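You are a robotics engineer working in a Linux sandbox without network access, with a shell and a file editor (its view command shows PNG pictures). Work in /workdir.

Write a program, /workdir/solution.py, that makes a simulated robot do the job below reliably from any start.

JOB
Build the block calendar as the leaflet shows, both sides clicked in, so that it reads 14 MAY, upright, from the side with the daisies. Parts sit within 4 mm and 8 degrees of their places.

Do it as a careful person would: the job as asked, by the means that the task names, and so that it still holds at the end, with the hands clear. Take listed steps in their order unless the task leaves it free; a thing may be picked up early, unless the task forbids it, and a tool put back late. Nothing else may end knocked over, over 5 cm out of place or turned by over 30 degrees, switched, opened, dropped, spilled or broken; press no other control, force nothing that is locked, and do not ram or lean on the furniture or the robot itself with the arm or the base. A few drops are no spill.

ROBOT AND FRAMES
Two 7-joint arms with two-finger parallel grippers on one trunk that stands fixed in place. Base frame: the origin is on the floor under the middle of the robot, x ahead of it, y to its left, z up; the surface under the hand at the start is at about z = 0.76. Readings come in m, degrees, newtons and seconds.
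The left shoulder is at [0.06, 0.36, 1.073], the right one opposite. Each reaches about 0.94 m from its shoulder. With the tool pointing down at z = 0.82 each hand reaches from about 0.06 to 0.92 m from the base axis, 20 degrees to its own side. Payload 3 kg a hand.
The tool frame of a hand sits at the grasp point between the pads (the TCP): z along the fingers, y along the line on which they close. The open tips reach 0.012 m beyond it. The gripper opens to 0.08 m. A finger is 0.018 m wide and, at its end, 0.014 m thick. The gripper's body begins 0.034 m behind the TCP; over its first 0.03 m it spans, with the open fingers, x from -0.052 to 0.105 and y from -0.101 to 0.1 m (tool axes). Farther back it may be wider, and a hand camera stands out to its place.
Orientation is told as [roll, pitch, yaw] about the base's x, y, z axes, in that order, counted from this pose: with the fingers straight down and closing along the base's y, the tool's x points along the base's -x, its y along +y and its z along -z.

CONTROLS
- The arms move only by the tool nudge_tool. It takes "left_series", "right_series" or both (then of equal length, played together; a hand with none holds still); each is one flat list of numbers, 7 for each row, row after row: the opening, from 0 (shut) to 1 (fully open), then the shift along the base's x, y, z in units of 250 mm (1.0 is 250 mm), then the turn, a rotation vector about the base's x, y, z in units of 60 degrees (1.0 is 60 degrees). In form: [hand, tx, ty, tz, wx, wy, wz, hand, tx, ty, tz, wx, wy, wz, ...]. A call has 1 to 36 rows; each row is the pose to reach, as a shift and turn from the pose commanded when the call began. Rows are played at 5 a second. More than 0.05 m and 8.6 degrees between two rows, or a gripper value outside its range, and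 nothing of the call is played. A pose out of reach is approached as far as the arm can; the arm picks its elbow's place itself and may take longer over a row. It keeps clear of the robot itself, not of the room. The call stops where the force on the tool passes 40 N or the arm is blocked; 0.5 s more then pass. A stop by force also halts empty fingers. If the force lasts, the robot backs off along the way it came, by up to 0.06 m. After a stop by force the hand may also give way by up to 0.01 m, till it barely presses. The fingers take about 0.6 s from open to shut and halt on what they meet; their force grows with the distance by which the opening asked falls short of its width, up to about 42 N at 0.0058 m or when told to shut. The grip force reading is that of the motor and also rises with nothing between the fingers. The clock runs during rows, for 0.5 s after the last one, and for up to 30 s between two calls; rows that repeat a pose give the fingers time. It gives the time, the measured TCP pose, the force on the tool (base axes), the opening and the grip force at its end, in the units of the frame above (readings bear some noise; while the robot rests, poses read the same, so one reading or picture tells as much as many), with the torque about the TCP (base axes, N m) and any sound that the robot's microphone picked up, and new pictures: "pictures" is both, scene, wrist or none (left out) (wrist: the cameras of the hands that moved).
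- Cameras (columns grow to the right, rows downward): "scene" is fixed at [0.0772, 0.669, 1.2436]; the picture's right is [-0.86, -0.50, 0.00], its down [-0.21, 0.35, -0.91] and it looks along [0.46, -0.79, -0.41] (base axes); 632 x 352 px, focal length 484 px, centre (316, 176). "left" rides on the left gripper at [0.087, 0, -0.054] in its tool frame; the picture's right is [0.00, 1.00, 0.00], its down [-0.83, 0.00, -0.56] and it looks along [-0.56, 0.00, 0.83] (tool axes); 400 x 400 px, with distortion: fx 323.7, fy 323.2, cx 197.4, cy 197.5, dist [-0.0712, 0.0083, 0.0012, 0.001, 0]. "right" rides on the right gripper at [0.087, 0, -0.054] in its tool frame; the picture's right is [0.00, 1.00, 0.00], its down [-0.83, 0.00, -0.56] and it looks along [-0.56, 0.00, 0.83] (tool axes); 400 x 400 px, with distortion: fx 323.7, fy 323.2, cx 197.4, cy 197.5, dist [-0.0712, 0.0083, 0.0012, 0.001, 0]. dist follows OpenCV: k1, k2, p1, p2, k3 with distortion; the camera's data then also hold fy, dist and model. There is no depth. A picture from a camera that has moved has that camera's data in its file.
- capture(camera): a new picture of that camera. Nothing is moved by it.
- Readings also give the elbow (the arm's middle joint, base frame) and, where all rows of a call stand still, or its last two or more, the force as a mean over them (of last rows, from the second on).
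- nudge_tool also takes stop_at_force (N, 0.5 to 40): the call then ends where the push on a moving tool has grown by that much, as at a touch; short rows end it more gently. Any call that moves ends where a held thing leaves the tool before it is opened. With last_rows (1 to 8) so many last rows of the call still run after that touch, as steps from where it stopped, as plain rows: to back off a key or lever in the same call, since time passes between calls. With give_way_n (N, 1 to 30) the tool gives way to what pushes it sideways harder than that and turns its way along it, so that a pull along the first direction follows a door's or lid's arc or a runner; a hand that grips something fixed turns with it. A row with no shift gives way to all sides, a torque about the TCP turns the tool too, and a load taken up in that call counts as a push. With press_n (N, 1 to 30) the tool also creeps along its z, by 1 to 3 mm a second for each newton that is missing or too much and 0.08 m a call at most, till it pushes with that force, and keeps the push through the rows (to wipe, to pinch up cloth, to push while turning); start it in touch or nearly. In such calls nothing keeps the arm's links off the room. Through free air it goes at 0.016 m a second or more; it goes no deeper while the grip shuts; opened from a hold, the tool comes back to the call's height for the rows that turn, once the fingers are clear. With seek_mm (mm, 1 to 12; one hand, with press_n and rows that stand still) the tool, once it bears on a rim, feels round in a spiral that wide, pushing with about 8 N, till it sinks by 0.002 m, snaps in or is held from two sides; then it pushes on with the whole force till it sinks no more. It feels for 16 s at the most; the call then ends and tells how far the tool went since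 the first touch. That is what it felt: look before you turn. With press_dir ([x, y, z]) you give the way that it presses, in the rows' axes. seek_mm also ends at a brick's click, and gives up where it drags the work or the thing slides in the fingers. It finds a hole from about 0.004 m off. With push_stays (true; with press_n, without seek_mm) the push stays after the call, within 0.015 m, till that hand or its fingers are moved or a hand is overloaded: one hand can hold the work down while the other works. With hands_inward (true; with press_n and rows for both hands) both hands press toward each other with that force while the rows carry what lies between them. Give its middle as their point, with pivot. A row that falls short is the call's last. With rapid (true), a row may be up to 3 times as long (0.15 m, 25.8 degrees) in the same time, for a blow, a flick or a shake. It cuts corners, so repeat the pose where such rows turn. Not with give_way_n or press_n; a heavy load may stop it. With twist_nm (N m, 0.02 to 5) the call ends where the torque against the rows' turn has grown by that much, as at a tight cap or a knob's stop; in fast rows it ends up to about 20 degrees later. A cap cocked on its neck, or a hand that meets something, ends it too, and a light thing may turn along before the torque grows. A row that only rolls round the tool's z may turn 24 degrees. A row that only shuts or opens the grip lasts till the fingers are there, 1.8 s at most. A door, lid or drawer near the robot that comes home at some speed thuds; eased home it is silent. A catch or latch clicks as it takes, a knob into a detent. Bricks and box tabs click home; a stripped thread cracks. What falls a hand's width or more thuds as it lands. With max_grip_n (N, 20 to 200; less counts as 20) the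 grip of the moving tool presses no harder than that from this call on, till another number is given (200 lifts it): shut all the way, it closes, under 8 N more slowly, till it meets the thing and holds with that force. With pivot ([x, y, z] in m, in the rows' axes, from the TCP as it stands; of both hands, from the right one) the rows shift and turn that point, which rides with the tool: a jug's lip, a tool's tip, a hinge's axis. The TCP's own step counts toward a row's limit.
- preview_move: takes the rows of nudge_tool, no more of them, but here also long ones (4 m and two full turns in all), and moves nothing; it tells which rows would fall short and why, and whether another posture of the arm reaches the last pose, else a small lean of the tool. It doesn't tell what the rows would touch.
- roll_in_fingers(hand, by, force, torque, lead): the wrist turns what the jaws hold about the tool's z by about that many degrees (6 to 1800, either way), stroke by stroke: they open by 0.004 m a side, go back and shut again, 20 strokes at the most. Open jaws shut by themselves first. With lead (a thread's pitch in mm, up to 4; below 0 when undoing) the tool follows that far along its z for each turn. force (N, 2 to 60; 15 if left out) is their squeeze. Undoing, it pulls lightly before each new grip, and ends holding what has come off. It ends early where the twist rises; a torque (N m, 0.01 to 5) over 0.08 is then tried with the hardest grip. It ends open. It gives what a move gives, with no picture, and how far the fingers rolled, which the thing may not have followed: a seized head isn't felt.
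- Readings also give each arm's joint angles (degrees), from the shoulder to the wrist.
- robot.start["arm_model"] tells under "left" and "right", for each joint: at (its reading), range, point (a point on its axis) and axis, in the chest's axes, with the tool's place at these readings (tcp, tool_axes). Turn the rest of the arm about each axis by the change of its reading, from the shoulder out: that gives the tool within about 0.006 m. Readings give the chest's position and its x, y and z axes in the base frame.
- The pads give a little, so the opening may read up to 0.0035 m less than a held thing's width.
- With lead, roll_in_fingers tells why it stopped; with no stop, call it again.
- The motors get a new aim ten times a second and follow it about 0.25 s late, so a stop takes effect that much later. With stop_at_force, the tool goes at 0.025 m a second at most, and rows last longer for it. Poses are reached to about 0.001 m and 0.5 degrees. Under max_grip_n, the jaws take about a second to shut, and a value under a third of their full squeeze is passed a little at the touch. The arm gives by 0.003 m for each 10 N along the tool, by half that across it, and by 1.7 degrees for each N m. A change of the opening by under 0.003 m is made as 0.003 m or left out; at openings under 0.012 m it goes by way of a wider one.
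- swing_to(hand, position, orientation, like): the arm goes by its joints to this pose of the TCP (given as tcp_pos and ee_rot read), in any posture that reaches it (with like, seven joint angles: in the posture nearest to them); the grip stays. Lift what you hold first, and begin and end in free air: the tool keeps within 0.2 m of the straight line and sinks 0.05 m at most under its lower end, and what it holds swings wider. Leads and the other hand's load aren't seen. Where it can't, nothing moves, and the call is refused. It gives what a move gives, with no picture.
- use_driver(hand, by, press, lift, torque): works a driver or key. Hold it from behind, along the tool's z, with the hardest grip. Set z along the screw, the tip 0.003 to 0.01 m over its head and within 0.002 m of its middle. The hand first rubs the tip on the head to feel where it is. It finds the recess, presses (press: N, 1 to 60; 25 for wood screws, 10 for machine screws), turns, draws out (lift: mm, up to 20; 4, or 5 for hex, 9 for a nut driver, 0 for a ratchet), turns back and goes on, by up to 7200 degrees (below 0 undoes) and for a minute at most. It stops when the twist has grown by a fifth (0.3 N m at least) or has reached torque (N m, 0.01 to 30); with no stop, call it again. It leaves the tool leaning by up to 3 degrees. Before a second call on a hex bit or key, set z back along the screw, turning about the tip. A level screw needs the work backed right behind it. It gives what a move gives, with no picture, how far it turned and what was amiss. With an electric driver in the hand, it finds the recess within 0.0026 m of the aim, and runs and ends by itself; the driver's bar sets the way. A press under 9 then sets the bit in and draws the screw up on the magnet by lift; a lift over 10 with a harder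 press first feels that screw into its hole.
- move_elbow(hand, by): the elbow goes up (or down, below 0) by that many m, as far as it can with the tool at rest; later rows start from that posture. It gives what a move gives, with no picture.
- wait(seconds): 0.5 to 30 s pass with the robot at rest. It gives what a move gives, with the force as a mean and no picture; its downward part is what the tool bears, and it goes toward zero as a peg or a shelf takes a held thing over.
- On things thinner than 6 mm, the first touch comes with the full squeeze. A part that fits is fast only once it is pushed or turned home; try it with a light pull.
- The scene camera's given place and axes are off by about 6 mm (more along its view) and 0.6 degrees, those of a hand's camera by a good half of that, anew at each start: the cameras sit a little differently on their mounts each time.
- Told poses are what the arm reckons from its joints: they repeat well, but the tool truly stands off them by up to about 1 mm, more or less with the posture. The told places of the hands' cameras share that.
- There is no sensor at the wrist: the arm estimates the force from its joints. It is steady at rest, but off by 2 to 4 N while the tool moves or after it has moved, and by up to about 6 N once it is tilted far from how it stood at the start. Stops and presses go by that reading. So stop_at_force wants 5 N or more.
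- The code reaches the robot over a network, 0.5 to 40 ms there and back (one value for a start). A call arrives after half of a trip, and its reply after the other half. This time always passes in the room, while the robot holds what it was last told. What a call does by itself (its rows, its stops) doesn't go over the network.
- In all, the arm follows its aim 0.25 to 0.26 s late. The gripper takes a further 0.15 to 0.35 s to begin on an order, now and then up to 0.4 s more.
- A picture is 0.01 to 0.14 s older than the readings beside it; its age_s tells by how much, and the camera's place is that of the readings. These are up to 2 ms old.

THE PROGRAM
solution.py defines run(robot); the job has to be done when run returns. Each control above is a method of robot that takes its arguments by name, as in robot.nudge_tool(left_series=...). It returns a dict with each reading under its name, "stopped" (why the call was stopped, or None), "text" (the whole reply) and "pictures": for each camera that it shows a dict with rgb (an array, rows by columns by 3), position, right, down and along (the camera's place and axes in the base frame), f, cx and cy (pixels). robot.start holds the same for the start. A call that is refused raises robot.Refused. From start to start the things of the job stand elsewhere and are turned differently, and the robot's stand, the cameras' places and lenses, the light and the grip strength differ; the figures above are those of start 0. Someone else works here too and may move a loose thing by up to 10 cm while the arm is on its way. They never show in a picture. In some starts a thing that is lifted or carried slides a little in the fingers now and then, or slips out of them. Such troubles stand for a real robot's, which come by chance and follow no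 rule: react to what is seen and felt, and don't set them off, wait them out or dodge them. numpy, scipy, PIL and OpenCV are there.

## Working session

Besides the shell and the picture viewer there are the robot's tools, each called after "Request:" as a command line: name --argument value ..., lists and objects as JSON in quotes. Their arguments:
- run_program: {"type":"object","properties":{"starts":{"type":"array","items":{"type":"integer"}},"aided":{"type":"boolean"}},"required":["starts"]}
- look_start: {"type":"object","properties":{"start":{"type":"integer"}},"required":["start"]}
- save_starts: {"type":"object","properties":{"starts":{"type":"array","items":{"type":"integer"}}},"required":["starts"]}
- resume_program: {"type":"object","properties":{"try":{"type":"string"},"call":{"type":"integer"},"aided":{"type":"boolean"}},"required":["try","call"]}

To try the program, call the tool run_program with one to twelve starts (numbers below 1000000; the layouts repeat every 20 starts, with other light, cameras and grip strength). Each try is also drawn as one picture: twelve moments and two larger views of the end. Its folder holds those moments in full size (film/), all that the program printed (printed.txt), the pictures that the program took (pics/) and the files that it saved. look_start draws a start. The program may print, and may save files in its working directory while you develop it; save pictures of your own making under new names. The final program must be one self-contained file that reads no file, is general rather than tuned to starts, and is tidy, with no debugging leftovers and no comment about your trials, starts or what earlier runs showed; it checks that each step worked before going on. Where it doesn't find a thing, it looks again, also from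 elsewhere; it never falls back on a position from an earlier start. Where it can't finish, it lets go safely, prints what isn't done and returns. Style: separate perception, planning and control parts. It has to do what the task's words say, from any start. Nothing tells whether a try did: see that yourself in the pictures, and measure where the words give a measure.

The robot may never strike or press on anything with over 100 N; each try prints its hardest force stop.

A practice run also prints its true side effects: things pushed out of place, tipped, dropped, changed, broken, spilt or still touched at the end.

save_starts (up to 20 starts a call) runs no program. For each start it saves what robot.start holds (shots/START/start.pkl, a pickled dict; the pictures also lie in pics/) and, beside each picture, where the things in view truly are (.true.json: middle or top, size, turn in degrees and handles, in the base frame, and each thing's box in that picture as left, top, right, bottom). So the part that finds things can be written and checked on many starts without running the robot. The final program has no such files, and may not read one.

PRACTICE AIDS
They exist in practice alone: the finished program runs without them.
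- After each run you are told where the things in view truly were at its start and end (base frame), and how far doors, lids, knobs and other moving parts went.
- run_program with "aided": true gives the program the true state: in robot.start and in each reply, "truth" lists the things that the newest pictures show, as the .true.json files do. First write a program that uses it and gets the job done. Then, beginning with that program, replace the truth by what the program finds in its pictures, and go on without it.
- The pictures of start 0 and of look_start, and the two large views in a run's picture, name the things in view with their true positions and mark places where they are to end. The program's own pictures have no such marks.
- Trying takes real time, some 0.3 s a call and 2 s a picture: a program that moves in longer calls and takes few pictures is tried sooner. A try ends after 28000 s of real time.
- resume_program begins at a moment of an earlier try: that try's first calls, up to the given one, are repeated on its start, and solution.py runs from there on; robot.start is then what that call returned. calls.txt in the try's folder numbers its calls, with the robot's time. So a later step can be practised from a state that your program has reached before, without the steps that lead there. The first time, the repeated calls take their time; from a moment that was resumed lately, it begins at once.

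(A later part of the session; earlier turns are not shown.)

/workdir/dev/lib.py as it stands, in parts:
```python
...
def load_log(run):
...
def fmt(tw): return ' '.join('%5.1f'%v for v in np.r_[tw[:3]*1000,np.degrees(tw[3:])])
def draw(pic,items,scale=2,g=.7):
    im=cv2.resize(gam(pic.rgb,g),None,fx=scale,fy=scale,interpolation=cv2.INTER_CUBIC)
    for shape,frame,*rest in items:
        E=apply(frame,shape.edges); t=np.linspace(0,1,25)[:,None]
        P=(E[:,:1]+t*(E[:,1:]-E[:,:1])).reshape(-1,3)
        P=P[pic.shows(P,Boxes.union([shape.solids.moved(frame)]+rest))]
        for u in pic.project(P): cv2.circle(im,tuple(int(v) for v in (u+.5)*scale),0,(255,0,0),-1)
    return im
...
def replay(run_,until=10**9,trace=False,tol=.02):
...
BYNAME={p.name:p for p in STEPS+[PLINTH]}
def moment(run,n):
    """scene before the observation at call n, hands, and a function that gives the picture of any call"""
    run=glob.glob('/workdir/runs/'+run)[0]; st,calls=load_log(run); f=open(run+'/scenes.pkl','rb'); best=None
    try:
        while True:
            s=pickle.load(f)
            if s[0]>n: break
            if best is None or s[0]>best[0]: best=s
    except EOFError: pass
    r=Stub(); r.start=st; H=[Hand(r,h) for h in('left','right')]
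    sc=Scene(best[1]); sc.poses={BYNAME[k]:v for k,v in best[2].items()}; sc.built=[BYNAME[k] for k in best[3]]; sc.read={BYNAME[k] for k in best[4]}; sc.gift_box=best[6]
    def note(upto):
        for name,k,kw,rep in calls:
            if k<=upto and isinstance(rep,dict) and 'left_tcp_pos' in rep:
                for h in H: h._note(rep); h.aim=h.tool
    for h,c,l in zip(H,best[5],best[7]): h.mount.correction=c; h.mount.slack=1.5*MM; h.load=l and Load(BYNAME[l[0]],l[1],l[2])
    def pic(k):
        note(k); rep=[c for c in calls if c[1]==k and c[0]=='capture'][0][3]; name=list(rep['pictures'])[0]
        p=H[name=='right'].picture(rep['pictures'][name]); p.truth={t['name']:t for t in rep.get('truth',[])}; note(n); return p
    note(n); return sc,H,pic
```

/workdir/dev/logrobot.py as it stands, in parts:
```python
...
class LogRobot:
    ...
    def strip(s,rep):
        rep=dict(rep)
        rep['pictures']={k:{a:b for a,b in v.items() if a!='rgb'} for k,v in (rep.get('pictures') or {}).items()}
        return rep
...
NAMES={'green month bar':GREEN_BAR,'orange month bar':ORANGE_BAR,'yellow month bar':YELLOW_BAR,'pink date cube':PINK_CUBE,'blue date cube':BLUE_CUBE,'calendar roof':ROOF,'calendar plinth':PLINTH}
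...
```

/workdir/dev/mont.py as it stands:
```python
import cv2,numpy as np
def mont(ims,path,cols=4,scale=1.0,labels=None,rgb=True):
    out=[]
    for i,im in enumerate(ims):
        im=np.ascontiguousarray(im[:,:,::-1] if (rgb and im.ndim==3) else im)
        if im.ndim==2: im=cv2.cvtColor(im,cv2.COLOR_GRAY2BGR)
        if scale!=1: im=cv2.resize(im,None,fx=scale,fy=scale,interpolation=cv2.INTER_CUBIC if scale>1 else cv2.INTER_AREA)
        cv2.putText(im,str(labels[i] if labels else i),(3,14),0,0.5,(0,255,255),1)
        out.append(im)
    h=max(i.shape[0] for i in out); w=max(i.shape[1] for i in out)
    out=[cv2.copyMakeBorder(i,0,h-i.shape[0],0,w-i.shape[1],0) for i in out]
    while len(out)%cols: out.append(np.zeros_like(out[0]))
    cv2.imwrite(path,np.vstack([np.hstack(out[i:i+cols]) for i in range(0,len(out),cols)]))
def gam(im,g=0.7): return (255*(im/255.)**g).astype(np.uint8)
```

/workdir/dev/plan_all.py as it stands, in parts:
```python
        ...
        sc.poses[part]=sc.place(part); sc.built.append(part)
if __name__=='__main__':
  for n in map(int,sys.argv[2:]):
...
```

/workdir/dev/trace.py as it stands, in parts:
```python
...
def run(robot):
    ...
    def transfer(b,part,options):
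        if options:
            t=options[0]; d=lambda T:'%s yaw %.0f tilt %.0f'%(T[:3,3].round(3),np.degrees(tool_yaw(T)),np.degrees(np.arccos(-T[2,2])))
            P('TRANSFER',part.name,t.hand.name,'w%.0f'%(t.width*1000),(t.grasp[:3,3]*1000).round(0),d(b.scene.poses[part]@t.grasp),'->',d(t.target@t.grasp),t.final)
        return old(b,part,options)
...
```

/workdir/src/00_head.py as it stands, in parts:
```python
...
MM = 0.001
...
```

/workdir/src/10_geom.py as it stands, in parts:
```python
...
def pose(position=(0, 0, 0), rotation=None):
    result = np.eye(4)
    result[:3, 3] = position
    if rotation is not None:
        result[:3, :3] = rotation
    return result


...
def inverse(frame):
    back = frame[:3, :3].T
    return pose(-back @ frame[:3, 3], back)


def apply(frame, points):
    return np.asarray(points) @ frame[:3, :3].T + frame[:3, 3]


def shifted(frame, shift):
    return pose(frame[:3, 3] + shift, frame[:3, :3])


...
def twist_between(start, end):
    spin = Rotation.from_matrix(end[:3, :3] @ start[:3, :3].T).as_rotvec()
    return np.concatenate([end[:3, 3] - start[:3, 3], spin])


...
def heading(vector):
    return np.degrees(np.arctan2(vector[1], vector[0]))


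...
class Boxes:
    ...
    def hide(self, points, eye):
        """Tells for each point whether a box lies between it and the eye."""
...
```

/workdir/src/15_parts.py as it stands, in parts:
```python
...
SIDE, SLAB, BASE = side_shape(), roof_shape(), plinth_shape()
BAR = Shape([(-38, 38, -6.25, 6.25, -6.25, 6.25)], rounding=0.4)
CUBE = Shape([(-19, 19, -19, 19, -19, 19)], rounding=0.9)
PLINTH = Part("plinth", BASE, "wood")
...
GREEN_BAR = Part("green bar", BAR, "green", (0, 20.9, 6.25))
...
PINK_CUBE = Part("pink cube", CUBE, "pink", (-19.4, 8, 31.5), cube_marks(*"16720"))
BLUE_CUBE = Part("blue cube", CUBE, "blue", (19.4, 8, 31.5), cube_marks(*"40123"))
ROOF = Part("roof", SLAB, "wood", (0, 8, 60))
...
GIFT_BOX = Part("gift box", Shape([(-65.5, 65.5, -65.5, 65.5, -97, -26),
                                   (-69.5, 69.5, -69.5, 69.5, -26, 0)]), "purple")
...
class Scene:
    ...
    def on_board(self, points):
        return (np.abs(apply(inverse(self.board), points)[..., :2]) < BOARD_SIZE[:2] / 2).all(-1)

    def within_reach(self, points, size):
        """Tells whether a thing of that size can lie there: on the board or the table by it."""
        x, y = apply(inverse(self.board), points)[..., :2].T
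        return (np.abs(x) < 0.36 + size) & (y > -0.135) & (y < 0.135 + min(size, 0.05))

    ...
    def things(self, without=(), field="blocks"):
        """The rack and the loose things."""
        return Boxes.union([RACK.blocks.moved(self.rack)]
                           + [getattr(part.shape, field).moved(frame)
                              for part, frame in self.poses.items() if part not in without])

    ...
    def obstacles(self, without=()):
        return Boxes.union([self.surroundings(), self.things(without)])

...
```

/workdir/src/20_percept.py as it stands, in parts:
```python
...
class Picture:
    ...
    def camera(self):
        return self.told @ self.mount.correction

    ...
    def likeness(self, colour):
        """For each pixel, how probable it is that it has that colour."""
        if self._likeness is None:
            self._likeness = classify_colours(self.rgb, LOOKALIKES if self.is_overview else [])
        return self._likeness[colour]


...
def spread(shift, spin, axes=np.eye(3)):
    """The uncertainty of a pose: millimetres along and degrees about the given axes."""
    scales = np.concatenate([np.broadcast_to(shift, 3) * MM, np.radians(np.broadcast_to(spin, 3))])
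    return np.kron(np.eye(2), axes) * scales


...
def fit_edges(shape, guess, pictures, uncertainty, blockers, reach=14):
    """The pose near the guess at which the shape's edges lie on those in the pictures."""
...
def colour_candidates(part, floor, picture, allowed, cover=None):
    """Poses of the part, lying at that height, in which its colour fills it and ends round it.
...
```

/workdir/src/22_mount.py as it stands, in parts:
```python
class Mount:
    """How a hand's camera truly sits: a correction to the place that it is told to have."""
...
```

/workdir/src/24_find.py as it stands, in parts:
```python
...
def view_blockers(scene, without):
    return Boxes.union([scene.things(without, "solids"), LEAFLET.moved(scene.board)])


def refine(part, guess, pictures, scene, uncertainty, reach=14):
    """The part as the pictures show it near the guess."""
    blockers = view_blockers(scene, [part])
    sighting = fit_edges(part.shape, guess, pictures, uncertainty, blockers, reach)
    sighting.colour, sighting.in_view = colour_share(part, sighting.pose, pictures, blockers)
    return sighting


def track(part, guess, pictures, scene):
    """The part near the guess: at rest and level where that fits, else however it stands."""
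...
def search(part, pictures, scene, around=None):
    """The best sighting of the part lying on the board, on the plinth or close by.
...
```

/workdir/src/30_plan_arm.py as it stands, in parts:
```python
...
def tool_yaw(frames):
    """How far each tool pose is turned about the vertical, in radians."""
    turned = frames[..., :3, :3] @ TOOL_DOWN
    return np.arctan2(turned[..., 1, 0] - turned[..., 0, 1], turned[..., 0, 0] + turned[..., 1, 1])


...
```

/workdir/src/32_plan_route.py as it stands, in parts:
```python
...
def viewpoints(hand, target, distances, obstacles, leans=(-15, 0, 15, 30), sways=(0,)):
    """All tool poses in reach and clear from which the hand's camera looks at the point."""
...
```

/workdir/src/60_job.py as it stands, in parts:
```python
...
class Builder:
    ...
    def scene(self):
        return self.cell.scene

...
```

```bash
cd /workdir; grep calibrate runs/024_start10/trace.txt; grep track_load runs/024_start10/trace.txt | cut -c1-110 | awk 'NR<9 || NR>21'; cat > /tmp/t6.py <<'E'
exec(open('/workdir/dev/lib.py').read())
sc,H,pic=moment('024_start10',211); p=pic(211); h=H[1]
print(p.truth['pink date cube']['centre'], sc.poses[PINK_CUBE][:3,3])
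true=shifted(sc.poses[PINK_CUBE],p.tool[:3,2]*2.9*MM)
ims=[draw(p,[(CUBE,f)],1.5) for f in (sc.poses[PINK_CUBE],true)]
cv2.imwrite('dev/m.png',np.hstack(ims)[:,:,::-1])
E
python3 /tmp/t6.py
```

```text
[23 36s] calibrate True -1.1 -0.4 -1.5 -0.2 0.1 -0.1
[43 76s] calibrate True 0.0 -1.7 3.6 0.0 0.2 -0.1
[59 107s] track_load right side s0.85 c0.89 v0.92 n31 d(tool) 0.3 -0.1 -1.7 -0.0 0.0 -0.0
[81 149s] track_load left side s0.94 c0.85 v1.00 n32 d(tool) -0.0 0.1 -0.5 0.1 -0.0 -0.0
[112 216s] track_load green bar s1.00 c0.97 v0.95 n21 d(tool) -0.9 -0.1 0.0 -0.0 0.1 0.1
[144 275s] track_load orange bar s0.94 c0.94 v0.95 n19 d(tool) -1.4 -0.1 -0.9 -0.0 0.1 -0.0
[148 285s] track_load orange bar s1.00 c0.95 v0.95 n19 d(tool) -0.8 0.0 0.6 -0.0 0.0 0.0
[179 342s] track_load yellow bar s0.94 c0.97 v0.95 n21 d(tool) -1.0 -0.2 -0.9 -0.0 0.1 -0.1
[211 399s] track_load pink cube s0.68 c0.88 v0.88 n39 d(tool) -0.9 -0.8 -2.9 0.6 -1.2 -0.3
[215 408s] track_load pink cube s0.70 c0.89 v0.89 n39 d(tool) -0.1 0.0 0.0 0.1 -0.0 0.0
[311 603s] track_load pink cube s0.87 c0.93 v0.94 n26 d(tool) -0.3 -0.3 0.7 0.2 -0.1 -0.1
[331 640s] track_load blue cube s0.94 c0.86 v0.95 n32 d(tool) 0.3 -0.2 -0.3 0.0 1.1 0.2
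[351 677s] track_load roof s0.58 c0.73 v0.69 n86 d(tool) -0.5 -1.8 -3.4 -0.3 0.4 0.0
[355 682s] track_load roof s0.65 c0.61 v0.69 n91 d(tool) -0.2 -0.6 -1.4 -0.1 0.0 0.0
[361 707s] track_load roof s0.58 c0.57 v0.69 n90 d(tool) -0.1 -0.1 -0.2 -0.0 -0.0 0.1
[367 731s] track_load roof s0.61 c0.59 v0.69 n91 d(tool) -0.1 -0.1 -0.2 0.0 0.0 0.1
[371 740s] track_load roof s0.56 c0.64 v0.69 n86 d(tool) -0.3 0.5 1.1 0.5 -0.6 0.4
[388 768s] track_load roof s0.99 c0.79 v0.74 n74 d(tool) -1.6 -0.1 0.2 -0.0 0.1 0.1
[0.745, -0.08, 0.876] [ 0.746 -0.081  0.878]
```

View /workdir/dev/m.png

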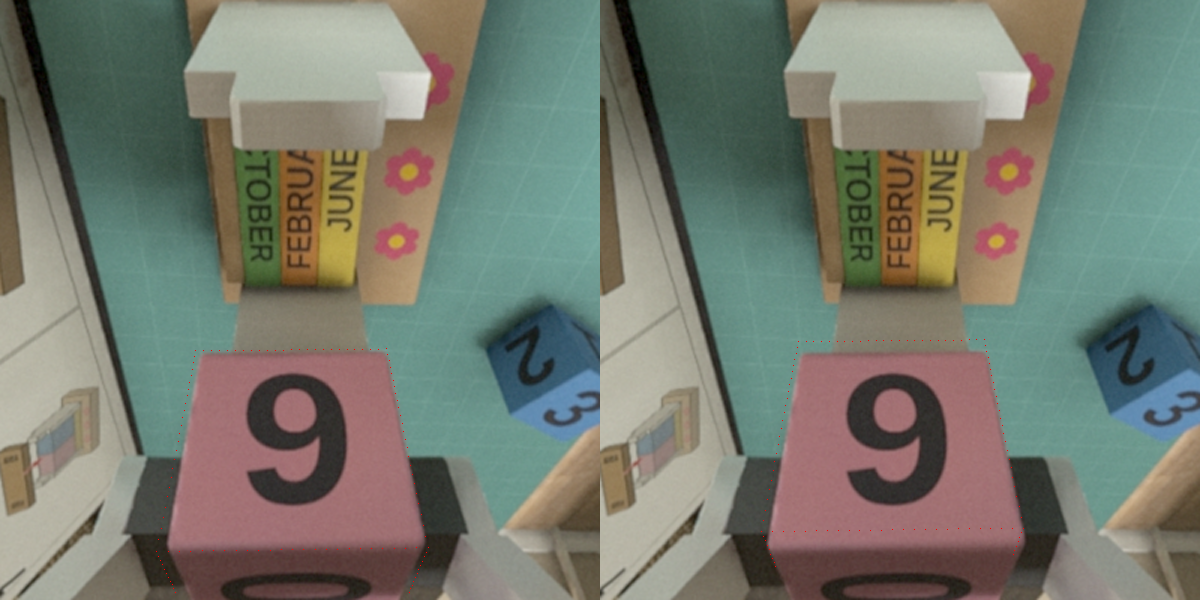

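```bash
cd /workdir; python3 - <<'E'
import glob,re
for f in sorted(glob.glob('runs/02[24]_*/trace.txt')+glob.glob('runs/019_*/trace.txt')):
    print(f.split('/')[1]); out={'left':[],'right':[]}; h=None; cal=[]
    for l in open(f):
        if 'calibrate True' in l: cal.append(l.split('True')[1].strip())
        m=re.search(r'TRANSFER .* (left|right) w',l)
        if m: h=m[1]
        m=re.search(r'track_load (\w+).* s(\S+) .*d\(tool\) (\S+) (\S+) (\S+)',l)
        if m and h: out[h].append('%s(%s %s %s)'%(m[1][:2],m[3],m[4],m[5])); h=None
    for h,c in zip(out,cal): print('  ',h[0],'[%s]'%' '.join(c.split()[:3]),' '.join(out[h][:7]))
E
```

```text
019_start1
   l [-0.5 -0.2 -11.9] ri(-0.0 -0.6 0.2) le(0.1 -0.7 0.1) gr(-0.2 -0.8 0.1)
   r [-1.9 0.8 1.5] gr(0.1 -0.8 0.9) gr(-0.2 -1.3 -0.3)
019_start19
   l [0.3 3.2 3.2] ri(-0.3 -0.1 -0.2) le(-0.0 -0.1 0.4) gr(-0.0 -0.2 -0.0) gr(0.1 -0.2 0.5)
   r [-0.5 -2.0 -0.7] gr(0.2 0.7 1.0)
019_start2
   l [0.0 1.0 2.4] ri(0.1 -0.7 -0.6) le(-0.2 -0.7 -1.5)
   r [4.2 -0.6 -2.7] gr(0.3 0.0 0.4)
019_start3
   l [-2.5 4.1 -3.3] ri(-0.1 -0.4 1.0) le(0.0 -0.5 0.7) gr(0.8 -0.0 1.6) ye(-0.0 -0.2 -0.3) pi(0.1 -0.2 0.8) pi(-0.1 -0.6 -0.1) bl(0.0 -0.5 0.2)
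   r [0.1 0.9 -2.8] or(0.2 -0.2 1.0) ye(0.3 0.0 0.4) ro(0.0 -0.2 0.2)
022_start1
   l [-0.4 -0.2 -11.9] ri(-0.0 -0.7 0.4) le(-0.1 -0.7 -0.3) pi(-0.0 -0.8 -0.8) bl(-0.2 -0.7 -1.0) ro(-0.4 -0.8 -1.1)
   r [-2.1 0.9 1.5] gr(-1.0 -1.1 -0.3) or(0.1 -0.0 0.6) or(-0.3 -1.1 0.1) ye(-0.1 -1.1 -0.4)
022_start19
   l [0.2 3.5 3.4] ri(-0.1 -0.2 -0.6) le(-0.0 -0.2 -0.3) or(-0.3 -0.3 -0.0) ye(-0.2 -0.3 -0.2) pi(-0.0 -0.2 0.2)
   r [-0.5 -2.1 -0.6] gr(0.4 0.6 0.2) or(-0.9 -0.0 0.9) pi(0.7 1.1 1.2)
022_start2
   l [0.2 1.0 2.6] ri(-0.0 -0.6 0.1) le(-0.0 -0.6 -1.1) or(0.0 -0.6 -0.4) bl(0.1 -0.3 0.7) ro(-0.3 -0.5 -1.1)
   r [4.1 -0.6 -2.6] gr(-0.8 -0.0 0.2) gr(-0.5 -0.3 -0.4) ye(0.9 -0.3 0.7) pi(0.4 -0.2 2.4)
024_start0
   l [0.4 -3.2 5.1] or(-0.2 0.0 2.1)
   r [-1.5 -4.3 4.1] ye(-0.6 0.0 -0.2) ri(-0.0 -0.8 -0.8)
024_start10
   l [-1.1 -0.4 -1.5] le(-0.0 0.1 -0.5)
   r [0.0 -1.7 3.6] ri(0.3 -0.1 -1.7) gr(-0.9 -0.1 0.0) or(-1.4 -0.1 -0.9) ye(-1.0 -0.2 -0.9) pi(-0.9 -0.8 -2.9) pi(0.3 0.6 -3.4) pi(-1.3 0.2 -2.1)
024_start12
   l [2.1 0.5 -1.4] ri(-0.0 0.3 0.5) le(-0.0 0.3 0.2)
   r [-1.3 2.3 2.2] 
024_start13
   l [-2.0 3.9 -5.1] ri(0.1 -0.4 0.1) le(-0.0 -0.4 -0.0) or(-0.7 -0.3 -0.3) bl(-0.6 -0.4 -1.1)
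   r [-0.3 -0.7 -5.6] gr(-1.3 -1.2 0.1) ye(0.0 -1.0 0.1) pi(-0.8 -1.2 0.2)
024_start18
   l [-2.3 -1.6 2.5] bl(0.1 0.3 -0.9) ri(-0.0 0.2 -0.9) le(0.0 0.3 -0.1) ye(-0.2 0.2 0.4) pi(-0.1 0.9 -0.6) ro(-0.3 0.9 -1.0)
   r [-0.1 3.7 1.2] gr(-0.3 0.2 -0.4) or(-0.6 -0.0 0.3) or(-1.0 0.3 -1.0) bl(0.1 0.3 -0.6) bl(1.1 -2.6 1.2) bl(0.1 0.3 0.2)
024_start8
   l [-0.0 1.3 4.8] le(0.2 0.4 0.7) bl(0.1 0.5 0.2)
   r [0.4 0.9 1.5] ro(1.0 1.4 1.2) ri(-0.6 1.0 -1.0) gr(0.9 1.0 1.2) or(-0.9 0.9 -0.8) ye(0.8 0.9 0.2) pi(-0.1 1.1 -1.5) bl(0.1 0.9 -1.3)
```

```bash
cd /workdir; cat > dev/x_cal.py <<'E'
exec(open('/workdir/dev/lib.py').read())
def calib_sets(run_):
    sets=[]; old=Mount.calibrate
    def new(m,pics,scene,doubt):
        sc=copy.copy(scene); sc.poses=dict(scene.poses); r=old(m,pics,scene,doubt); sets.append((m,pics,sc,doubt,r)); return r
    Mount.calibrate=new
    try: replay(run_,43,False,99)
    finally: Mount.calibrate=old
    return sets
if __name__=='__main__':
  for run_ in sys.argv[1:]:
    for m,pics,sc,doubt,plinth in calib_sets('/workdir/runs/'+run_):
        print(run_,fmt(twist_between(np.eye(4),m.correction)),plinth[:3,3].round(4),'f',pics[0].lens[0,0].round(1))
        B=sc.things(without=[PLINTH])
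        for p in pics:
            s=fit_edges(BASE,plinth,[p],spread(3,1),B,6); d=twist_between(plinth,s.pose); R=p.camera[:3,:3]
            print('    d %.3f s%.2f n%3.0f cam'%(np.linalg.norm(p.camera[:3,3]-plinth[:3,3]),s.support,s.length),fmt(np.r_[d[:3]@R,d[3:]@R]),'world',(d[:3]*1000).round(1),'yaw %.0f'%np.degrees(tool_yaw(p.tool)),p.camera[:3,2].round(2))
E
python3 dev/x_cal.py 024_start10
```

```text
end at 43
024_start10  -1.1  -0.4  -1.5  -0.2   0.1  -0.1 [ 0.728 -0.089  0.782] f 323.7
    d 0.161 s0.97 n 87 cam   0.1  -0.3   0.0  -0.4   0.2   0.0 world [-0.1 -0.3 -0.1] yaw 90 [-0.    0.17 -0.99]
    d 0.161 s1.00 n 73 cam  -0.0   0.1  -0.1   0.1   0.2  -0.0 world [0.1 0.1 0.2] yaw 35 [ 0.3  -0.15 -0.94]
    d 0.201 s0.94 n 65 cam  -0.1  -0.6   0.5   0.2   0.3   0.0 world [-0.  -0.1 -0.7] yaw 0 [ 0.76  0.   -0.65]
    d 0.202 s0.92 n 73 cam  -0.0   0.0   0.3  -0.2  -0.3  -0.1 world [-0.  -0.2 -0.2] yaw -90 [ 0.   -0.56 -0.83]
    d 0.163 s0.95 n104 cam   0.3   0.2  -0.3   0.0   0.1   0.1 world [ 0.2 -0.   0.4] yaw -148 [-0.51 -0.62 -0.6 ]
    d 0.162 s0.99 n 87 cam   0.0   0.1   0.0  -0.4  -0.0   0.0 world [-0.1 -0.  -0. ] yaw -180 [-0.16 -0.   -0.99]
    d 0.161 s0.95 n101 cam  -0.3   0.1  -0.0   0.3  -0.2  -0.2 world [0.1 0.3 0.1] yaw 135 [-0.4   0.39 -0.83]
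024_start10   0.0  -1.7   3.6   0.0   0.2  -0.1 [ 0.728 -0.089  0.782] f 323.7
    d 0.161 s0.92 n 86 cam  -0.1  -0.4   0.2  -0.5   0.0  -0.0 world [-0.1  0.3 -0.3] yaw -90 [-0.   -0.16 -0.99]
    d 0.162 s0.99 n 72 cam  -0.2  -0.0   0.2  -0.0  -0.0  -0.0 world [-0.1 -0.1 -0.2] yaw -34 [ 0.3   0.16 -0.94]
    d 0.200 s0.97 n 66 cam   0.2  -0.2   0.4   0.1   0.1   0.0 world [ 0.2  0.2 -0.4] yaw -0 [ 0.76  0.   -0.65]
    d 0.161 s0.92 n 87 cam  -0.3  -0.1  -0.3  -0.2  -0.0  -0.0 world [ 0.3 -0.1  0.3] yaw 90 [-0.    0.16 -0.99]
    d 0.161 s0.99 n 73 cam  -0.0   0.4  -0.0  -0.0  -0.0  -0.0 world [-0.3  0.2  0.1] yaw 139 [ 0.07  0.33 -0.94]
    d 0.160 s0.90 n102 cam   0.7   0.2  -0.5   0.2  -0.3   0.0 world [ 0.2 -0.7  0.5] yaw 180 [-0.76 -0.   -0.65]
    d 0.160 s0.99 n 75 cam   0.0  -0.1   0.0  -0.4  -0.1  -0.1 world [ 0.1  0.  -0. ] yaw -139 [ 0.07 -0.33 -0.94]
```

```bash
cd /workdir; cat > /tmp/t7.py <<'E'
exec(open('/workdir/dev/lib.py').read())
for hover,held,part,nm in ((203,211,PINK_CUBE,'pink date cube'),(236,244,PINK_CUBE,'pink date cube'),(269,277,PINK_CUBE,'pink date cube'),(303,311,PINK_CUBE,'pink date cube'),(323,331,BLUE_CUBE,'blue date cube'),(343,351,ROOF,'calendar roof')):
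    sc,H,pic=moment('024_start10',hover)
    try: p=pic(hover)
    except IndexError: print('no',hover); continue
    s=track(part,sc.poses[part],[p],sc); f=refine(part,s.pose,[p],sc,spread(4,3))
    print(hover,'true',p.truth[nm]['centre'],'level',s.pose[:3,3].round(4),'%.2f'%s.support,'free',f.pose[:3,3].round(4),'%.2f'%f.support,'yaw %.0f'%np.degrees(tool_yaw(p.tool)))
    sc,H,pic=moment('024_start10',held); p=pic(held); g=sc.poses[part]
    f=refine(part,g,[p],sc,spread(4,3)); f=refine(part,f.pose,[p],sc,spread(4,3))
    print('   held true',p.truth[nm]['centre'],'used',g[:3,3].round(4),'free',f.pose[:3,3].round(4),'%.2f'%f.support,fmt(twist_between(inverse(p.tool)@g,inverse(p.tool)@f.pose)),'yaw %.0f'%np.degrees(tool_yaw(p.tool)))
E
python3 /tmp/t7.py
```

```text
203 true [0.59, 0.049, 0.785] level [0.59  0.05  0.785] 0.89 free [0.59  0.05  0.784] 1.00 yaw 107
   held true [0.745, -0.08, 0.876] used [ 0.746 -0.081  0.878] free [ 0.745 -0.079  0.878] 0.87  -1.8   0.4   0.9   0.3  -0.2   0.3 yaw 94
236 true [0.736, -0.241, 0.785] level [ 0.737 -0.239  0.785] 0.99 free [ 0.737 -0.239  0.786] 0.97 yaw 91
   held true [0.744, -0.078, 0.875] used [ 0.744 -0.08   0.879] free [ 0.745 -0.077  0.876] 1.00  -2.7  -0.7   2.6  -0.1   1.1   0.1 yaw 93
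269 true [0.737, -0.241, 0.785] level [ 0.737 -0.239  0.785] 1.00 free [ 0.738 -0.239  0.785] 1.00 yaw 90
   held true [0.745, -0.077, 0.876] used [ 0.745 -0.077  0.876] free [ 0.746 -0.076  0.876] 0.84  -0.7  -1.1   0.7   2.1   0.5   2.1 yaw 94
303 true [0.737, -0.242, 0.785] level [ 0.738 -0.24   0.785] 0.80 free [ 0.738 -0.24   0.786] 1.00 yaw -89
   held true [0.744, -0.076, 0.875] used [ 0.745 -0.074  0.875] free [ 0.745 -0.075  0.875] 0.96  -0.2  -0.0  -0.2   0.3  -0.7   0.0 yaw -87
323 true [0.623, -0.012, 0.785] level [ 0.623 -0.011  0.785] 0.83 free [ 0.623 -0.011  0.785] 0.87 yaw -30
   held true [0.747, -0.115, 0.875] used [ 0.747 -0.114  0.876] free [ 0.747 -0.114  0.875] 0.97  -0.1  -0.0   0.2   0.1   0.3   0.2 yaw 93
343 true [0.609, -0.277, 0.771] level [ 0.61  -0.276  0.771] 1.00 free [ 0.61  -0.276  0.771] 1.00 yaw 104
   held true [0.746, -0.095, 0.867] used [ 0.748 -0.096  0.87 ] free [ 0.746 -0.093  0.867] 0.86  -2.7   1.4   2.4   1.6  -2.0   0.9 yaw 93
```

```bash
cd /workdir; cat > dev/x_load.py <<'E'
exec(open('/workdir/dev/lib.py').read())
import re
TN={v:k for k,v in NAMES.items()}
def cases(run_):
    fresh=False
    for l in open('/workdir/runs/%s/trace.txt'%run_):
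        if 'TRANSFER' in l: fresh=True
        m=re.match(r'\[(\d+).*track_load (.*?) s\d.*d\(tool\) (.*)',l)
        if m and fresh:
            fresh=False; n=int(m[1]); part=BYNAME[m[2]]; d=np.array([float(v) for v in m[3].split()]); d=np.r_[d[:3]*MM,np.radians(d[3:])]
            sc,H,pic=moment(run_,n); p=pic(n); h=[h for h in H if h.load]
            if not h: continue
            h=h[0]; L=h.load.pose; g=pose(L[:3,3]-d[:3],cv2.Rodrigues(-d[3:])[0]@L[:3,:3])
            yield n,part,p.tool@g,p,sc,h
if __name__=='__main__':
  for run_ in sys.argv[1:]:
    for n,part,g,p,sc,h in cases(run_):
        R=p.tool[:3,:3]; out=[]
        for x,z in ((.15,1),(2,.2),(2,2)):
            s=refine(part,g,[p],sc,spread((x,.5,z),(.4,.5,.4),R),18); d=twist_between(g,s.pose)[:3]@R*1000
            out.append('s%.2f %4.1f %4.1f %4.1f'%(s.support,*d))
        T=[t for k,t in p.truth.items() if k==TN.get(part)]
        print(run_[4:],n,h.name[0],part.name[:6].ljust(6),'%4.0f'%np.degrees(tool_yaw(p.tool)),' | '.join(out),'| true',((np.array(T[0]['centre'])-g[:3,3])@R*1000).round(0) if T else '')
E
python3 dev/x_load.py 024_start10 024_start8 024_start18 024_start13
```

```text
start10 59 r right   180 s0.88 -0.1 -0.1 -1.3 | s0.97 -2.2 -0.1 -0.1 | s0.92 -1.8 -0.1 -0.5 | true 
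start10 81 l left s   -0 s0.94 -0.0  0.1 -0.6 | s0.95 -0.5  0.1 -0.0 | s0.94 -0.1  0.1 -0.5 | true 
start10 112 r green   105 s0.80 -0.1 -0.2 -0.6 | s1.00 -0.9 -0.1  0.0 | s1.00 -1.1 -0.1  0.2 | true [0. 1. 0.]
start10 144 r orange  105 s0.56 -0.1 -0.3 -1.6 | s1.00 -2.6 -0.1  0.1 | s1.00 -2.8 -0.1  0.3 | true [-1.  1.  0.]
start10 179 r yellow  107 s0.88 -0.1 -0.2 -1.5 | s1.00 -2.0 -0.2 -0.1 | s0.94 -1.1 -0.2 -0.8 | true [-0.  0. -1.]
start10 211 r pink c   94 s0.56 -0.0  0.3 -2.5 | s0.87 -3.0 -0.4 -0.4 | s0.98 -2.4 -0.3 -1.3 | true [-2.  0. -0.]
start10 244 r pink c   93 s0.79 -0.1  0.5 -3.2 | s1.00 -2.8 -0.1 -0.3 | s1.00 -2.2 -0.1 -1.0 | true [-2.  1.  0.]
start10 277 r pink c   94 s0.64 -0.1  0.5 -2.1 | s0.93 -3.0 -0.2 -0.5 | s0.96 -2.6 -0.2 -0.9 | true [-1.  0. -1.]
start10 311 r pink c  -87 s1.00 -0.1 -0.3  0.2 | s0.97 -0.1 -0.3  0.1 | s1.00 -0.6 -0.3  0.7 | true [-2. -1.  0.]
start10 331 r blue c   93 s1.00  0.1 -0.2 -0.2 | s1.00  0.2 -0.2 -0.1 | s0.94  0.4 -0.2 -0.5 | true [ 1. -0.  1.]
start10 351 r roof     93 s0.31 -0.0 -0.0  0.2 | s0.85 -3.2  0.0  0.0 | s0.82 -3.2  0.0  0.0 | true [-2.  0. -1.]
start10 388 r roof     93 s0.56 -0.3 -0.1  0.4 | s0.99 -1.6 -0.1  0.1 | s0.99 -1.7 -0.1  0.3 | true [-1.  1.  0.]
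start8 75 r roof     90 s0.58  0.2  1.2  0.9 | s0.83  1.6  1.0 -0.0 | s0.83  1.6  1.0 -0.0 | true [3. 1. 0.]
start8 93 r right    -0 s0.81 -0.0  1.0 -0.4 | s0.99 -1.2  1.0  0.0 | s0.93 -2.3  1.1  0.6 | true 
start8 116 l left s   -0 s0.99 -0.0  0.4  0.8 | s0.89  0.9  0.4  0.2 | s0.99 -0.5  0.4  1.2 | true 
start8 137 r green   106 s0.76  0.1  1.0  1.4 | s0.94  1.9  0.9  0.0 | s1.00  1.7  1.0  0.2 | true [ 4.  2. -0.]
start8 178 r orange  105 s0.67 -0.1  0.8 -1.4 | s1.00 -1.7  0.9 -0.0 | s0.94 -1.4  0.9 -0.5 | true [-0.  1. -1.]
start8 210 r yellow  105 s0.77  0.0  1.0  0.7 | s1.00  1.2  1.0 -0.1 | s1.00  1.8  1.0 -0.5 | true [ 3.  1. -1.]
start8 244 r pink c   90 s1.00 -0.0  1.1 -1.4 | s0.87 -0.8  0.9 -0.4 | s1.00  0.0  1.1 -1.4 | true [ 1.  2. -1.]
start8 265 l blue c   30 s0.94  0.1  0.5  0.3 | s0.97  0.3  0.5  0.1 | s0.97  0.2  0.5  0.2 | true [-0. -0.  1.]
start8 284 r blue c   89 s0.98 -0.1  1.0 -1.0 | s1.00 -0.8  0.9 -0.2 | s1.00 -0.3  1.0 -0.7 | true [-0.  1.  1.]
start8 317 r blue c   89 s0.53 -0.0  0.5 -0.7 | s0.87  0.9  1.0 -0.3 | s0.97  1.9  1.0 -1.4 | true [ 4.  1. -0.]
start8 337 r roof     89 s0.91  0.4  1.0  0.4 | s0.94  0.8  1.0  0.1 | s0.94  0.8  1.0  0.1 | true [ 3.  1. -0.]
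start18 59 l blue c    0 s0.99  0.1  0.3 -0.7 | s0.93 -0.1  0.3 -0.4 | s0.99  0.4  0.3 -1.0 | true [ 1.  1. -1.]
start18 77 l right     0 s0.88 -0.0  0.2 -0.8 | s0.88 -1.0  0.3 -0.1 | s0.90 -0.6  0.2 -0.5 | true 
start18 99 l left s    0 s0.93  0.0  0.3 -0.1 | s0.93  0.0  0.3 -0.0 | s0.99  0.2  0.3 -0.3 | true 
start18 123 r green   105 s0.90 -0.0  0.2 -0.6 | s0.96 -0.6  0.2 -0.0 | s0.90 -0.2  0.2 -0.5 | true [-0.  1. -1.]
start18 154 r orange   30 s1.00 -0.1 -0.0 -0.1 | s1.00 -0.4 -0.0  0.2 | s1.00 -1.2 -0.0  0.8 | true [ 1.  1. -0.]
start18 171 r orange  106 s0.94 -0.1  0.3 -1.6 | s1.00 -1.7  0.3 -0.1 | s0.94 -1.1  0.3 -0.8 | true [-2.  2. -0.]
start18 204 l yellow -104 s1.00 -0.0  0.2  0.3 | s0.99  0.1  0.2  0.1 | s1.00 -0.4  0.3  0.6 | true [ 0. -0. -1.]
start18 238 l pink c  -90 s0.61 -0.0  0.9 -0.7 | s0.89 -2.1  0.3  0.3 | s0.86 -2.4  0.3  0.6 | true [-1.  0. -1.]
start18 273 r blue c   90 s1.00  0.0  0.2 -0.9 | s0.76 -1.1  0.0 -0.3 | s0.94  0.3  0.3 -0.7 | true [ 0.  1. -1.]
start18 290 r blue c   91 s0.44 -0.0 -1.0  1.9 | s0.40  3.4 -0.1 -0.1 | s0.44  1.1 -0.7  1.3 | true [-12.   2.   9.]
start18 323 r blue c   90 s1.00 -0.0  0.3  0.3 | s1.00 -0.0  0.3  0.2 | s1.00 -0.1  0.3  0.4 | true [-1.  1.  1.]
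start18 344 l roof    -90 s0.78 -0.2  0.7 -1.3 | s0.78 -1.0  0.1  0.1 | s0.78 -1.0  0.4  0.6 | true [ 0. -0.  0.]
start13 57 l right    -0 s0.99  0.0 -0.4  0.3 | s0.99  0.2 -0.4  0.1 | s0.96 -1.2 -0.3  1.0 | true 
start13 78 l left s    1 s0.98 -0.0 -0.4  0.2 | s0.98 -0.1 -0.4  0.1 | s0.98 -0.5 -0.4  0.5 | true 
start13 99 r green   106 s0.80 -0.1 -0.6 -0.9 | s0.91 -1.2 -0.7  0.0 | s1.00 -1.5 -0.8  0.3 | true [-1. -1.  1.]
start13 208 l orange -104 s0.90 -0.0 -0.2 -0.8 | s0.94 -1.1 -0.3  0.0 | s1.00 -1.3 -0.3  0.3 | true [-0. -1. -0.]
start13 247 r yellow  106 s0.97  0.0 -1.0  0.1 | s1.00  0.1 -1.0  0.0 | s1.00  0.0 -1.0  0.1 | true [-1. -1. -0.]
start13 278 r pink c   91 s0.67 -0.1 -0.9 -0.2 | s1.00 -1.0 -1.1  0.3 | s1.00 -1.1 -1.2  0.4 | true [-2. -2.  1.]
start13 298 l blue c  -89 s0.86 -0.1 -0.2 -1.6 | s0.91 -1.1 -0.5 -0.3 | s0.98 -0.3 -0.3 -1.4 | true [ 1. -1. -1.]
```

```bash
cd /workdir; grep -n roof runs/024_start13/trace.txt | head; cat > /tmp/t8.py <<'E'
exec(open('/workdir/dev/lib.py').read())
for n in (49,121,306):
    sc,H,pic=moment('024_start13',n); print(n,{p.name:(f[:3,3].round(3),round(heading(f[:,0]))) for p,f in sc.poses.items() if p in (ROOF,PLINTH)})
print([len(viewpoints(h,sc.poses[ROOF][:3,3],(.15,.19),sc.obstacles())) for h in H], sc.board[:3,3])
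sc,H,pic=moment('024_start13',43)
ps=[pic(c[1]) for c in load_log('runs/024_start13')[1] if c[0]=='capture' and c[1] in (7,9,27,29,6,8,26,28)]
print(len(ps))
for p in ps:
    C=colour_candidates(ROOF,sc.floor,p,lambda pts: sc.within_reach(pts,SLAB.radius)&~view_blockers(sc,[ROOF]).hide(pts,p.camera[:3,3]))
    print([(c[:2,3].round(3),round(heading(c[:,0]))) for c in C])
cv2.imwrite('dev/m.png',np.hstack([gam(p.rgb,.7) for p in ps[1::2]])[:,:,::-1])
E
python3 /tmp/t8.py
```

```text
6:[43 76s] search roof s0.75 c0.87 v0.73 n14 at [0.932 0.311 0.766]
27:[68 135s] track roof s0.58 c0.89 v0.97 n32 d 3.7 3.3 -1.2 -0.1 -1.2 -3.3
218:[306 623s] >> Not finished, as no hand gets a view. Not in place: roof.
49 {'plinth': (array([ 0.778, -0.04 ,  0.781]), -90), 'roof': (array([0.932, 0.311, 0.766]), 107)}
121 {'plinth': (array([ 0.778, -0.043,  0.781]), -89), 'roof': (array([0.936, 0.314, 0.765]), 104)}
306 {'plinth': (array([ 0.782, -0.044,  0.781]), -89), 'roof': (array([0.936, 0.314, 0.765]), 104)}
[0, 0] [ 0.745 -0.04   0.766]
4
[(array([0.925, 0.312]), 108), (array([0.925, 0.288]), 102), (array([0.917, 0.338]), 102), (array([0.796, 0.   ]), 6)]
[(array([ 0.671, -0.092]), 90), (array([ 0.671, -0.108]), 90), (array([ 0.671, -0.067]), 90), (array([ 0.667, -0.092]), 114)]
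[(array([ 0.671, -0.092]), 90), (array([ 0.671, -0.117]), 90), (array([ 0.675, -0.092]), 72), (array([ 0.671, -0.146]), 90)]
[(array([ 0.671, -0.088]), 90), (array([ 0.671, -0.071]), 90), (array([ 0.671, -0.104]), 90), (array([ 0.671, -0.121]), 90)]
```

View /workdir/dev/m.png

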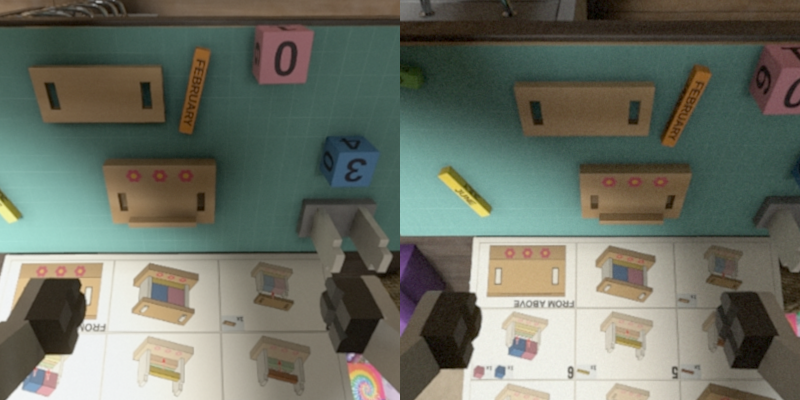

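```bash
cd /workdir; cat > /tmp/t9.py <<'E'
exec(open('/workdir/dev/lib.py').read())
def light(run):
    f=open(run+'/log.pkl','rb'); start=pickle.load(f); calls=[]
    try:
        while True: calls.append(pickle.load(f))
    except (EOFError,pickle.UnpicklingError): pass
    return calls
for r in sorted(glob.glob('runs/02[24]_*')):
    C=[c for c in light(r) if isinstance(c[3],dict) and 'left_joint angles' in c[3]]
    print(r[5:],*['%s min %s max %s'%(h[0],np.min([c[3][h+'_joint angles'] for c in C],0).round().astype(int),np.max([c[3][h+'_joint angles'] for c in C],0).round().astype(int)) for h in('left','right')])
    if r.endswith('start0'):
        last=0
        for c in C:
            q=np.array(c[3]['right_joint angles'])
            if abs(q[2]-last)>25: print('   ',c[1],q.round(),c[3]['right_tcp_pos'],np.round(c[3]['right_ee_rot'])); last=q[2]
E
python3 /tmp/t9.py | sed 's/  */ /g'
```

```text
022_start1 l min [ -51 -28 -9 39 -62 20 -181] max [ 28 72 48 148 28 94 109] r min [ -43 -28 -23 44 -67 23 -162] max [ 38 70 54 148 19 94 96]
022_start19 l min [ -44 -27 4 47 -91 9 -141] max [ 23 65 45 148 30 93 84] r min [ -41 -27 -20 26 -70 28 -174] max [ 53 83 55 148 18 94 101]
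022_start2 l min [-142 -29 4 40 -61 4 -172] max [ 39 75 125 148 46 94 104] r min [-132 -69 -14 38 -93 27 -164] max [ 24 71 145 152 73 100 91]
024_start0 l min [-140 -79 4 46 -62 5 -157] max [ 42 70 138 167 67 103 88] r min [-155 -57 -19 53 -102 -10 -210] max [ 30 64 165 156 60 102 80]
 40 [ -8. 44. 45. 96. -24. 65. -136.] [0.599, -0.0397, 0.8751] [ 0. -15. 180.]
 130 [-41. -17. 73. 133. 20. 54. 20.] [0.4683, -0.0804, 1.0125] [0. 0. 0.]
 132 [-126. -32. 136. 123. 46. 25. -24.] [0.6611, -0.2908, 0.8727] [ -0. -15. 0.]
 137 [-155. -24. 163. 124. 14. 18. -183.] [0.6691, -0.2929, 0.8748] [ 0. 15. 180.]
 140 [-126. -10. 137. 124. 9. 49. -175.] [0.6015, -0.2529, 0.9771] [ -0. 0. 180.]
 195 [-58. 30. 46. 128. -47. 23. 24.] [0.6367, -0.4397, 0.8724] [ -0. -15. 0.]
 197 [-70. 35. 75. 131. -75. 46. -90.] [0.6157, -0.3414, 0.923] [ -0. 21. 145.]
 207 [-132. 40. 125. 146. -36. 65. -18.] [0.4566, -0.4321, 1.0359] [-0. 0. 36.]
 242 [-154. -23. 151. 141. -14. -10. -148.] [0.6229, -0.3773, 0.8648] [ -0. 30. 165.]
 246 [-110. -28. 114. 128. 45. 40. -48.] [0.6196, -0.3073, 0.923] [ 0. -9. 22.]
 255 [-66. -33. 40. 147. 23. 62. -43.] [0.42, -0.5204, 1.0498] [ 0. -0. 0.]
 261 [-46. -38. 66. 153. 51. 40. -20.] [0.4774, -0.2505, 0.9845] [ 0. -15. -0.]
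 265 [-64. -32. 37. 147. 22. 61. -41.] [0.4199, -0.52, 1.0497] [-0. -0. -0.]
 273 [-37. -47. 70. 140. 48. 69. 3.] [0.398, -0.0808, 1.0121] [0. 0. 0.]
 275 [-116. -28. 129. 136. 1. 8. -130.] [0.6242, -0.2743, 0.881] [ -0. 27. 148.]
 342 [-154. -18. 164. 135. 42. -3. -210.] [0.6436, -0.3225, 0.9036] [ 0. 30. -180.]
 353 [-93. -51. 69. 140. 44. 73. -83.] [0.4631, -0.4849, 1.0196] [ 0. 5. 31.]
024_start10 l min [ -41 -26 -2 42 -51 36 -180] max [ 38 69 40 148 28 94 98] r min [ -47 -30 -13 45 -86 20 -147] max [ 26 74 50 148 42 94 95]
024_start12 l min [ -43 -27 3 50 -94 16 -144] max [ 28 63 43 148 33 94 78] r min [ -66 -33 -20 40 -79 31 -184] max [ 32 74 55 148 23 94 107]
024_start13 l min [ -30 -33 -129 39 -58 28 -162] max [101 76 46 148 65 94 97] r min [ -32 -38 -47 41 -60 23 -195] max [ 55 70 48 149 34 94 91]
024_start18 l min [-145 -85 -1 36 -87 19 -209] max [ 29 65 150 148 58 94 80] r min [-122 -86 -18 39 -88 29 -161] max [ 28 75 142 148 97 94 102]
024_start8 l min [ -25 -27 -20 52 -52 36 -118] max [ 35 71 43 148 24 94 102] r min [ -33 -27 -21 36 -57 8 -186] max [ 40 75 45 148 23 94 92]
```

```bash
cd /workdir; cat > /tmp/t10.py <<'E'
exec(open('/workdir/dev/lib.py').read())
sc,H,pic=moment('024_start12',97)
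ns=[c[1] for c in load_log('runs/024_start12')[1] if c[0]=='capture' and 90<c[1]<111]; print(ns)
ims=[]
p=pic(91); ims.append(draw(p,[(BAR,sc.poses[GREEN_BAR])],1))
box=pose(apply(sc.board,np.array([370,225,91])*MM),sc.board[:3,:3])
for n in (93,95):
    p=pic(n); ims.append(draw(p,[(GIFT_BOX.shape,box)],1))
    s=refine(GIFT_BOX,box,[p],sc,spread(3,1)); print(s.support,s.colour,s.length,fmt(twist_between(box,s.pose)))
    print([(c[:2,3].round(3),round(heading(c[:,0]))) for c in colour_candidates(GIFT_BOX,sc.floor-.006,p,lambda points: ~sc.on_board(points))], box[:2,3])
top=np.hstack(ims); bot=np.hstack([np.uint8(np.dstack([pic(n).likeness(c)*255]*3)) for n,c in ((91,'green'),(93,'purple'),(95,'purple'))])
cv2.imwrite('dev/m.png',np.vstack([top,bot])[:,:,::-1])
E
python3 /tmp/t10.py
```

```text
[91, 93, 95, 97, 99, 101, 103, 106, 108, 110]
0.6108376599577491 0.7088114932717867 69.2680910754129  -1.0  -1.0   1.6   0.5  -1.0   0.1
[(array([ 0.841, -0.273]), 60), (array([ 0.83 , -0.251]), 18), (array([ 0.841, -0.251]), 36), (array([ 0.841, -0.251]), 78)] [ 0.869 -0.259]
0.6119333293961703 0.7181398228730324 92.84116212660675   0.6  -0.5   2.7  -0.1   0.5   0.0
[(array([ 0.873, -0.262]), 6), (array([ 0.873, -0.273]), 72), (array([ 0.884, -0.24 ]), 72), (array([ 0.873, -0.273]), 54)] [ 0.869 -0.259]
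```

View /workdir/dev/m.png

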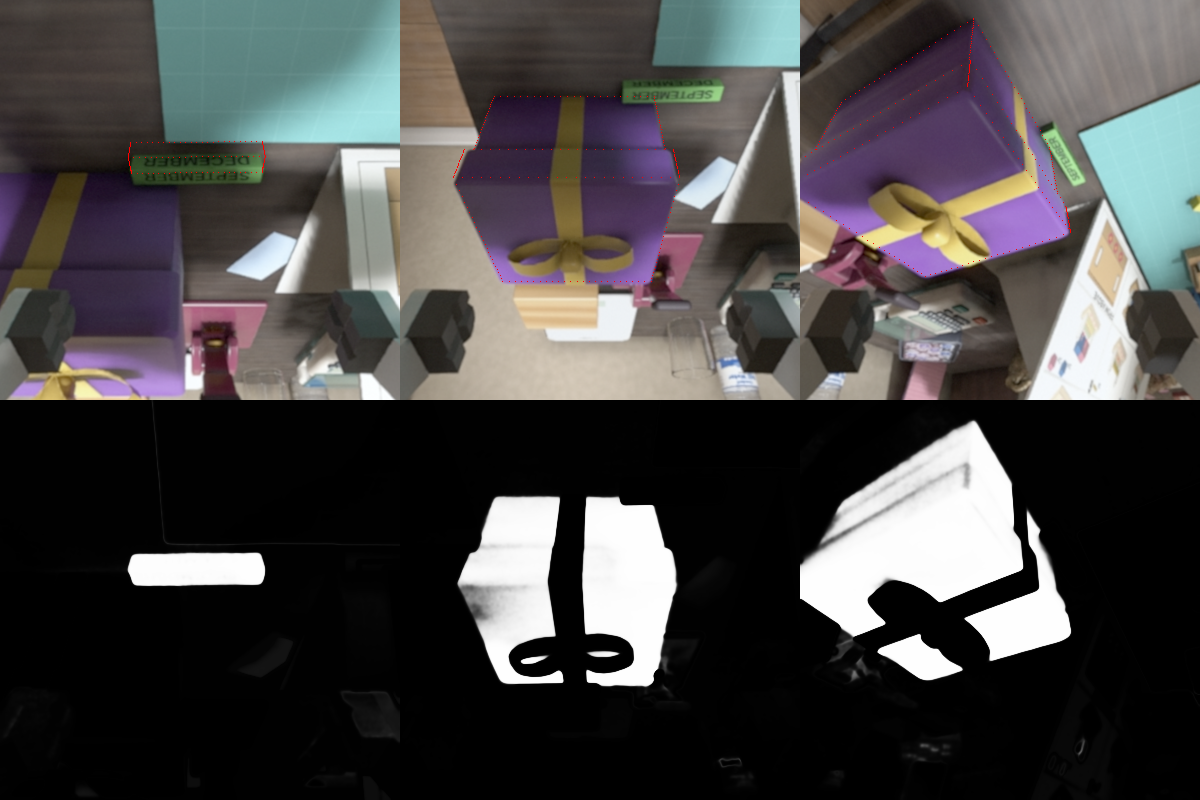

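```bash
cd /workdir; cat > /tmp/t11.py <<'E'
exec(open('/workdir/dev/lib.py').read())
sc,H,pic=moment('024_start0',122)
ps=[pic(n) for n in (122,124,131,133)]
cv2.imwrite('dev/m.png',cv2.resize(np.vstack([np.hstack([gam(p.rgb,.7) for p in ps]),np.hstack([np.uint8(np.dstack([p.likeness('cream').clip(0,1)*255]*3)) for p in ps])]),None,fx=.7,fy=.7,interpolation=cv2.INTER_AREA)[:,:,::-1])
p=ps[0]
for nm,(x,y) in dict(side=(270,220),rack=(365,200),table=(370,300),board=(200,100),leaflet=(100,310)).items():
    c=p.rgb[y-3:y+4,x-3:x+4].mean((0,1)); l=np.log(c+4); print(nm,c.round(),l[0]-l[1],l[2]-l[1])
E
python3 /tmp/t11.py
```

```text
side [144. 133. 111.] 0.074784756 -0.17331266
rack [104. 100.  93.] 0.036625862 -0.06659746
table [43. 35. 26.] 0.19475603 -0.25151086
board [56. 87. 74.] -0.41743755 -0.15770578
leaflet [95. 90. 74.] 0.0486207 -0.18403625
```

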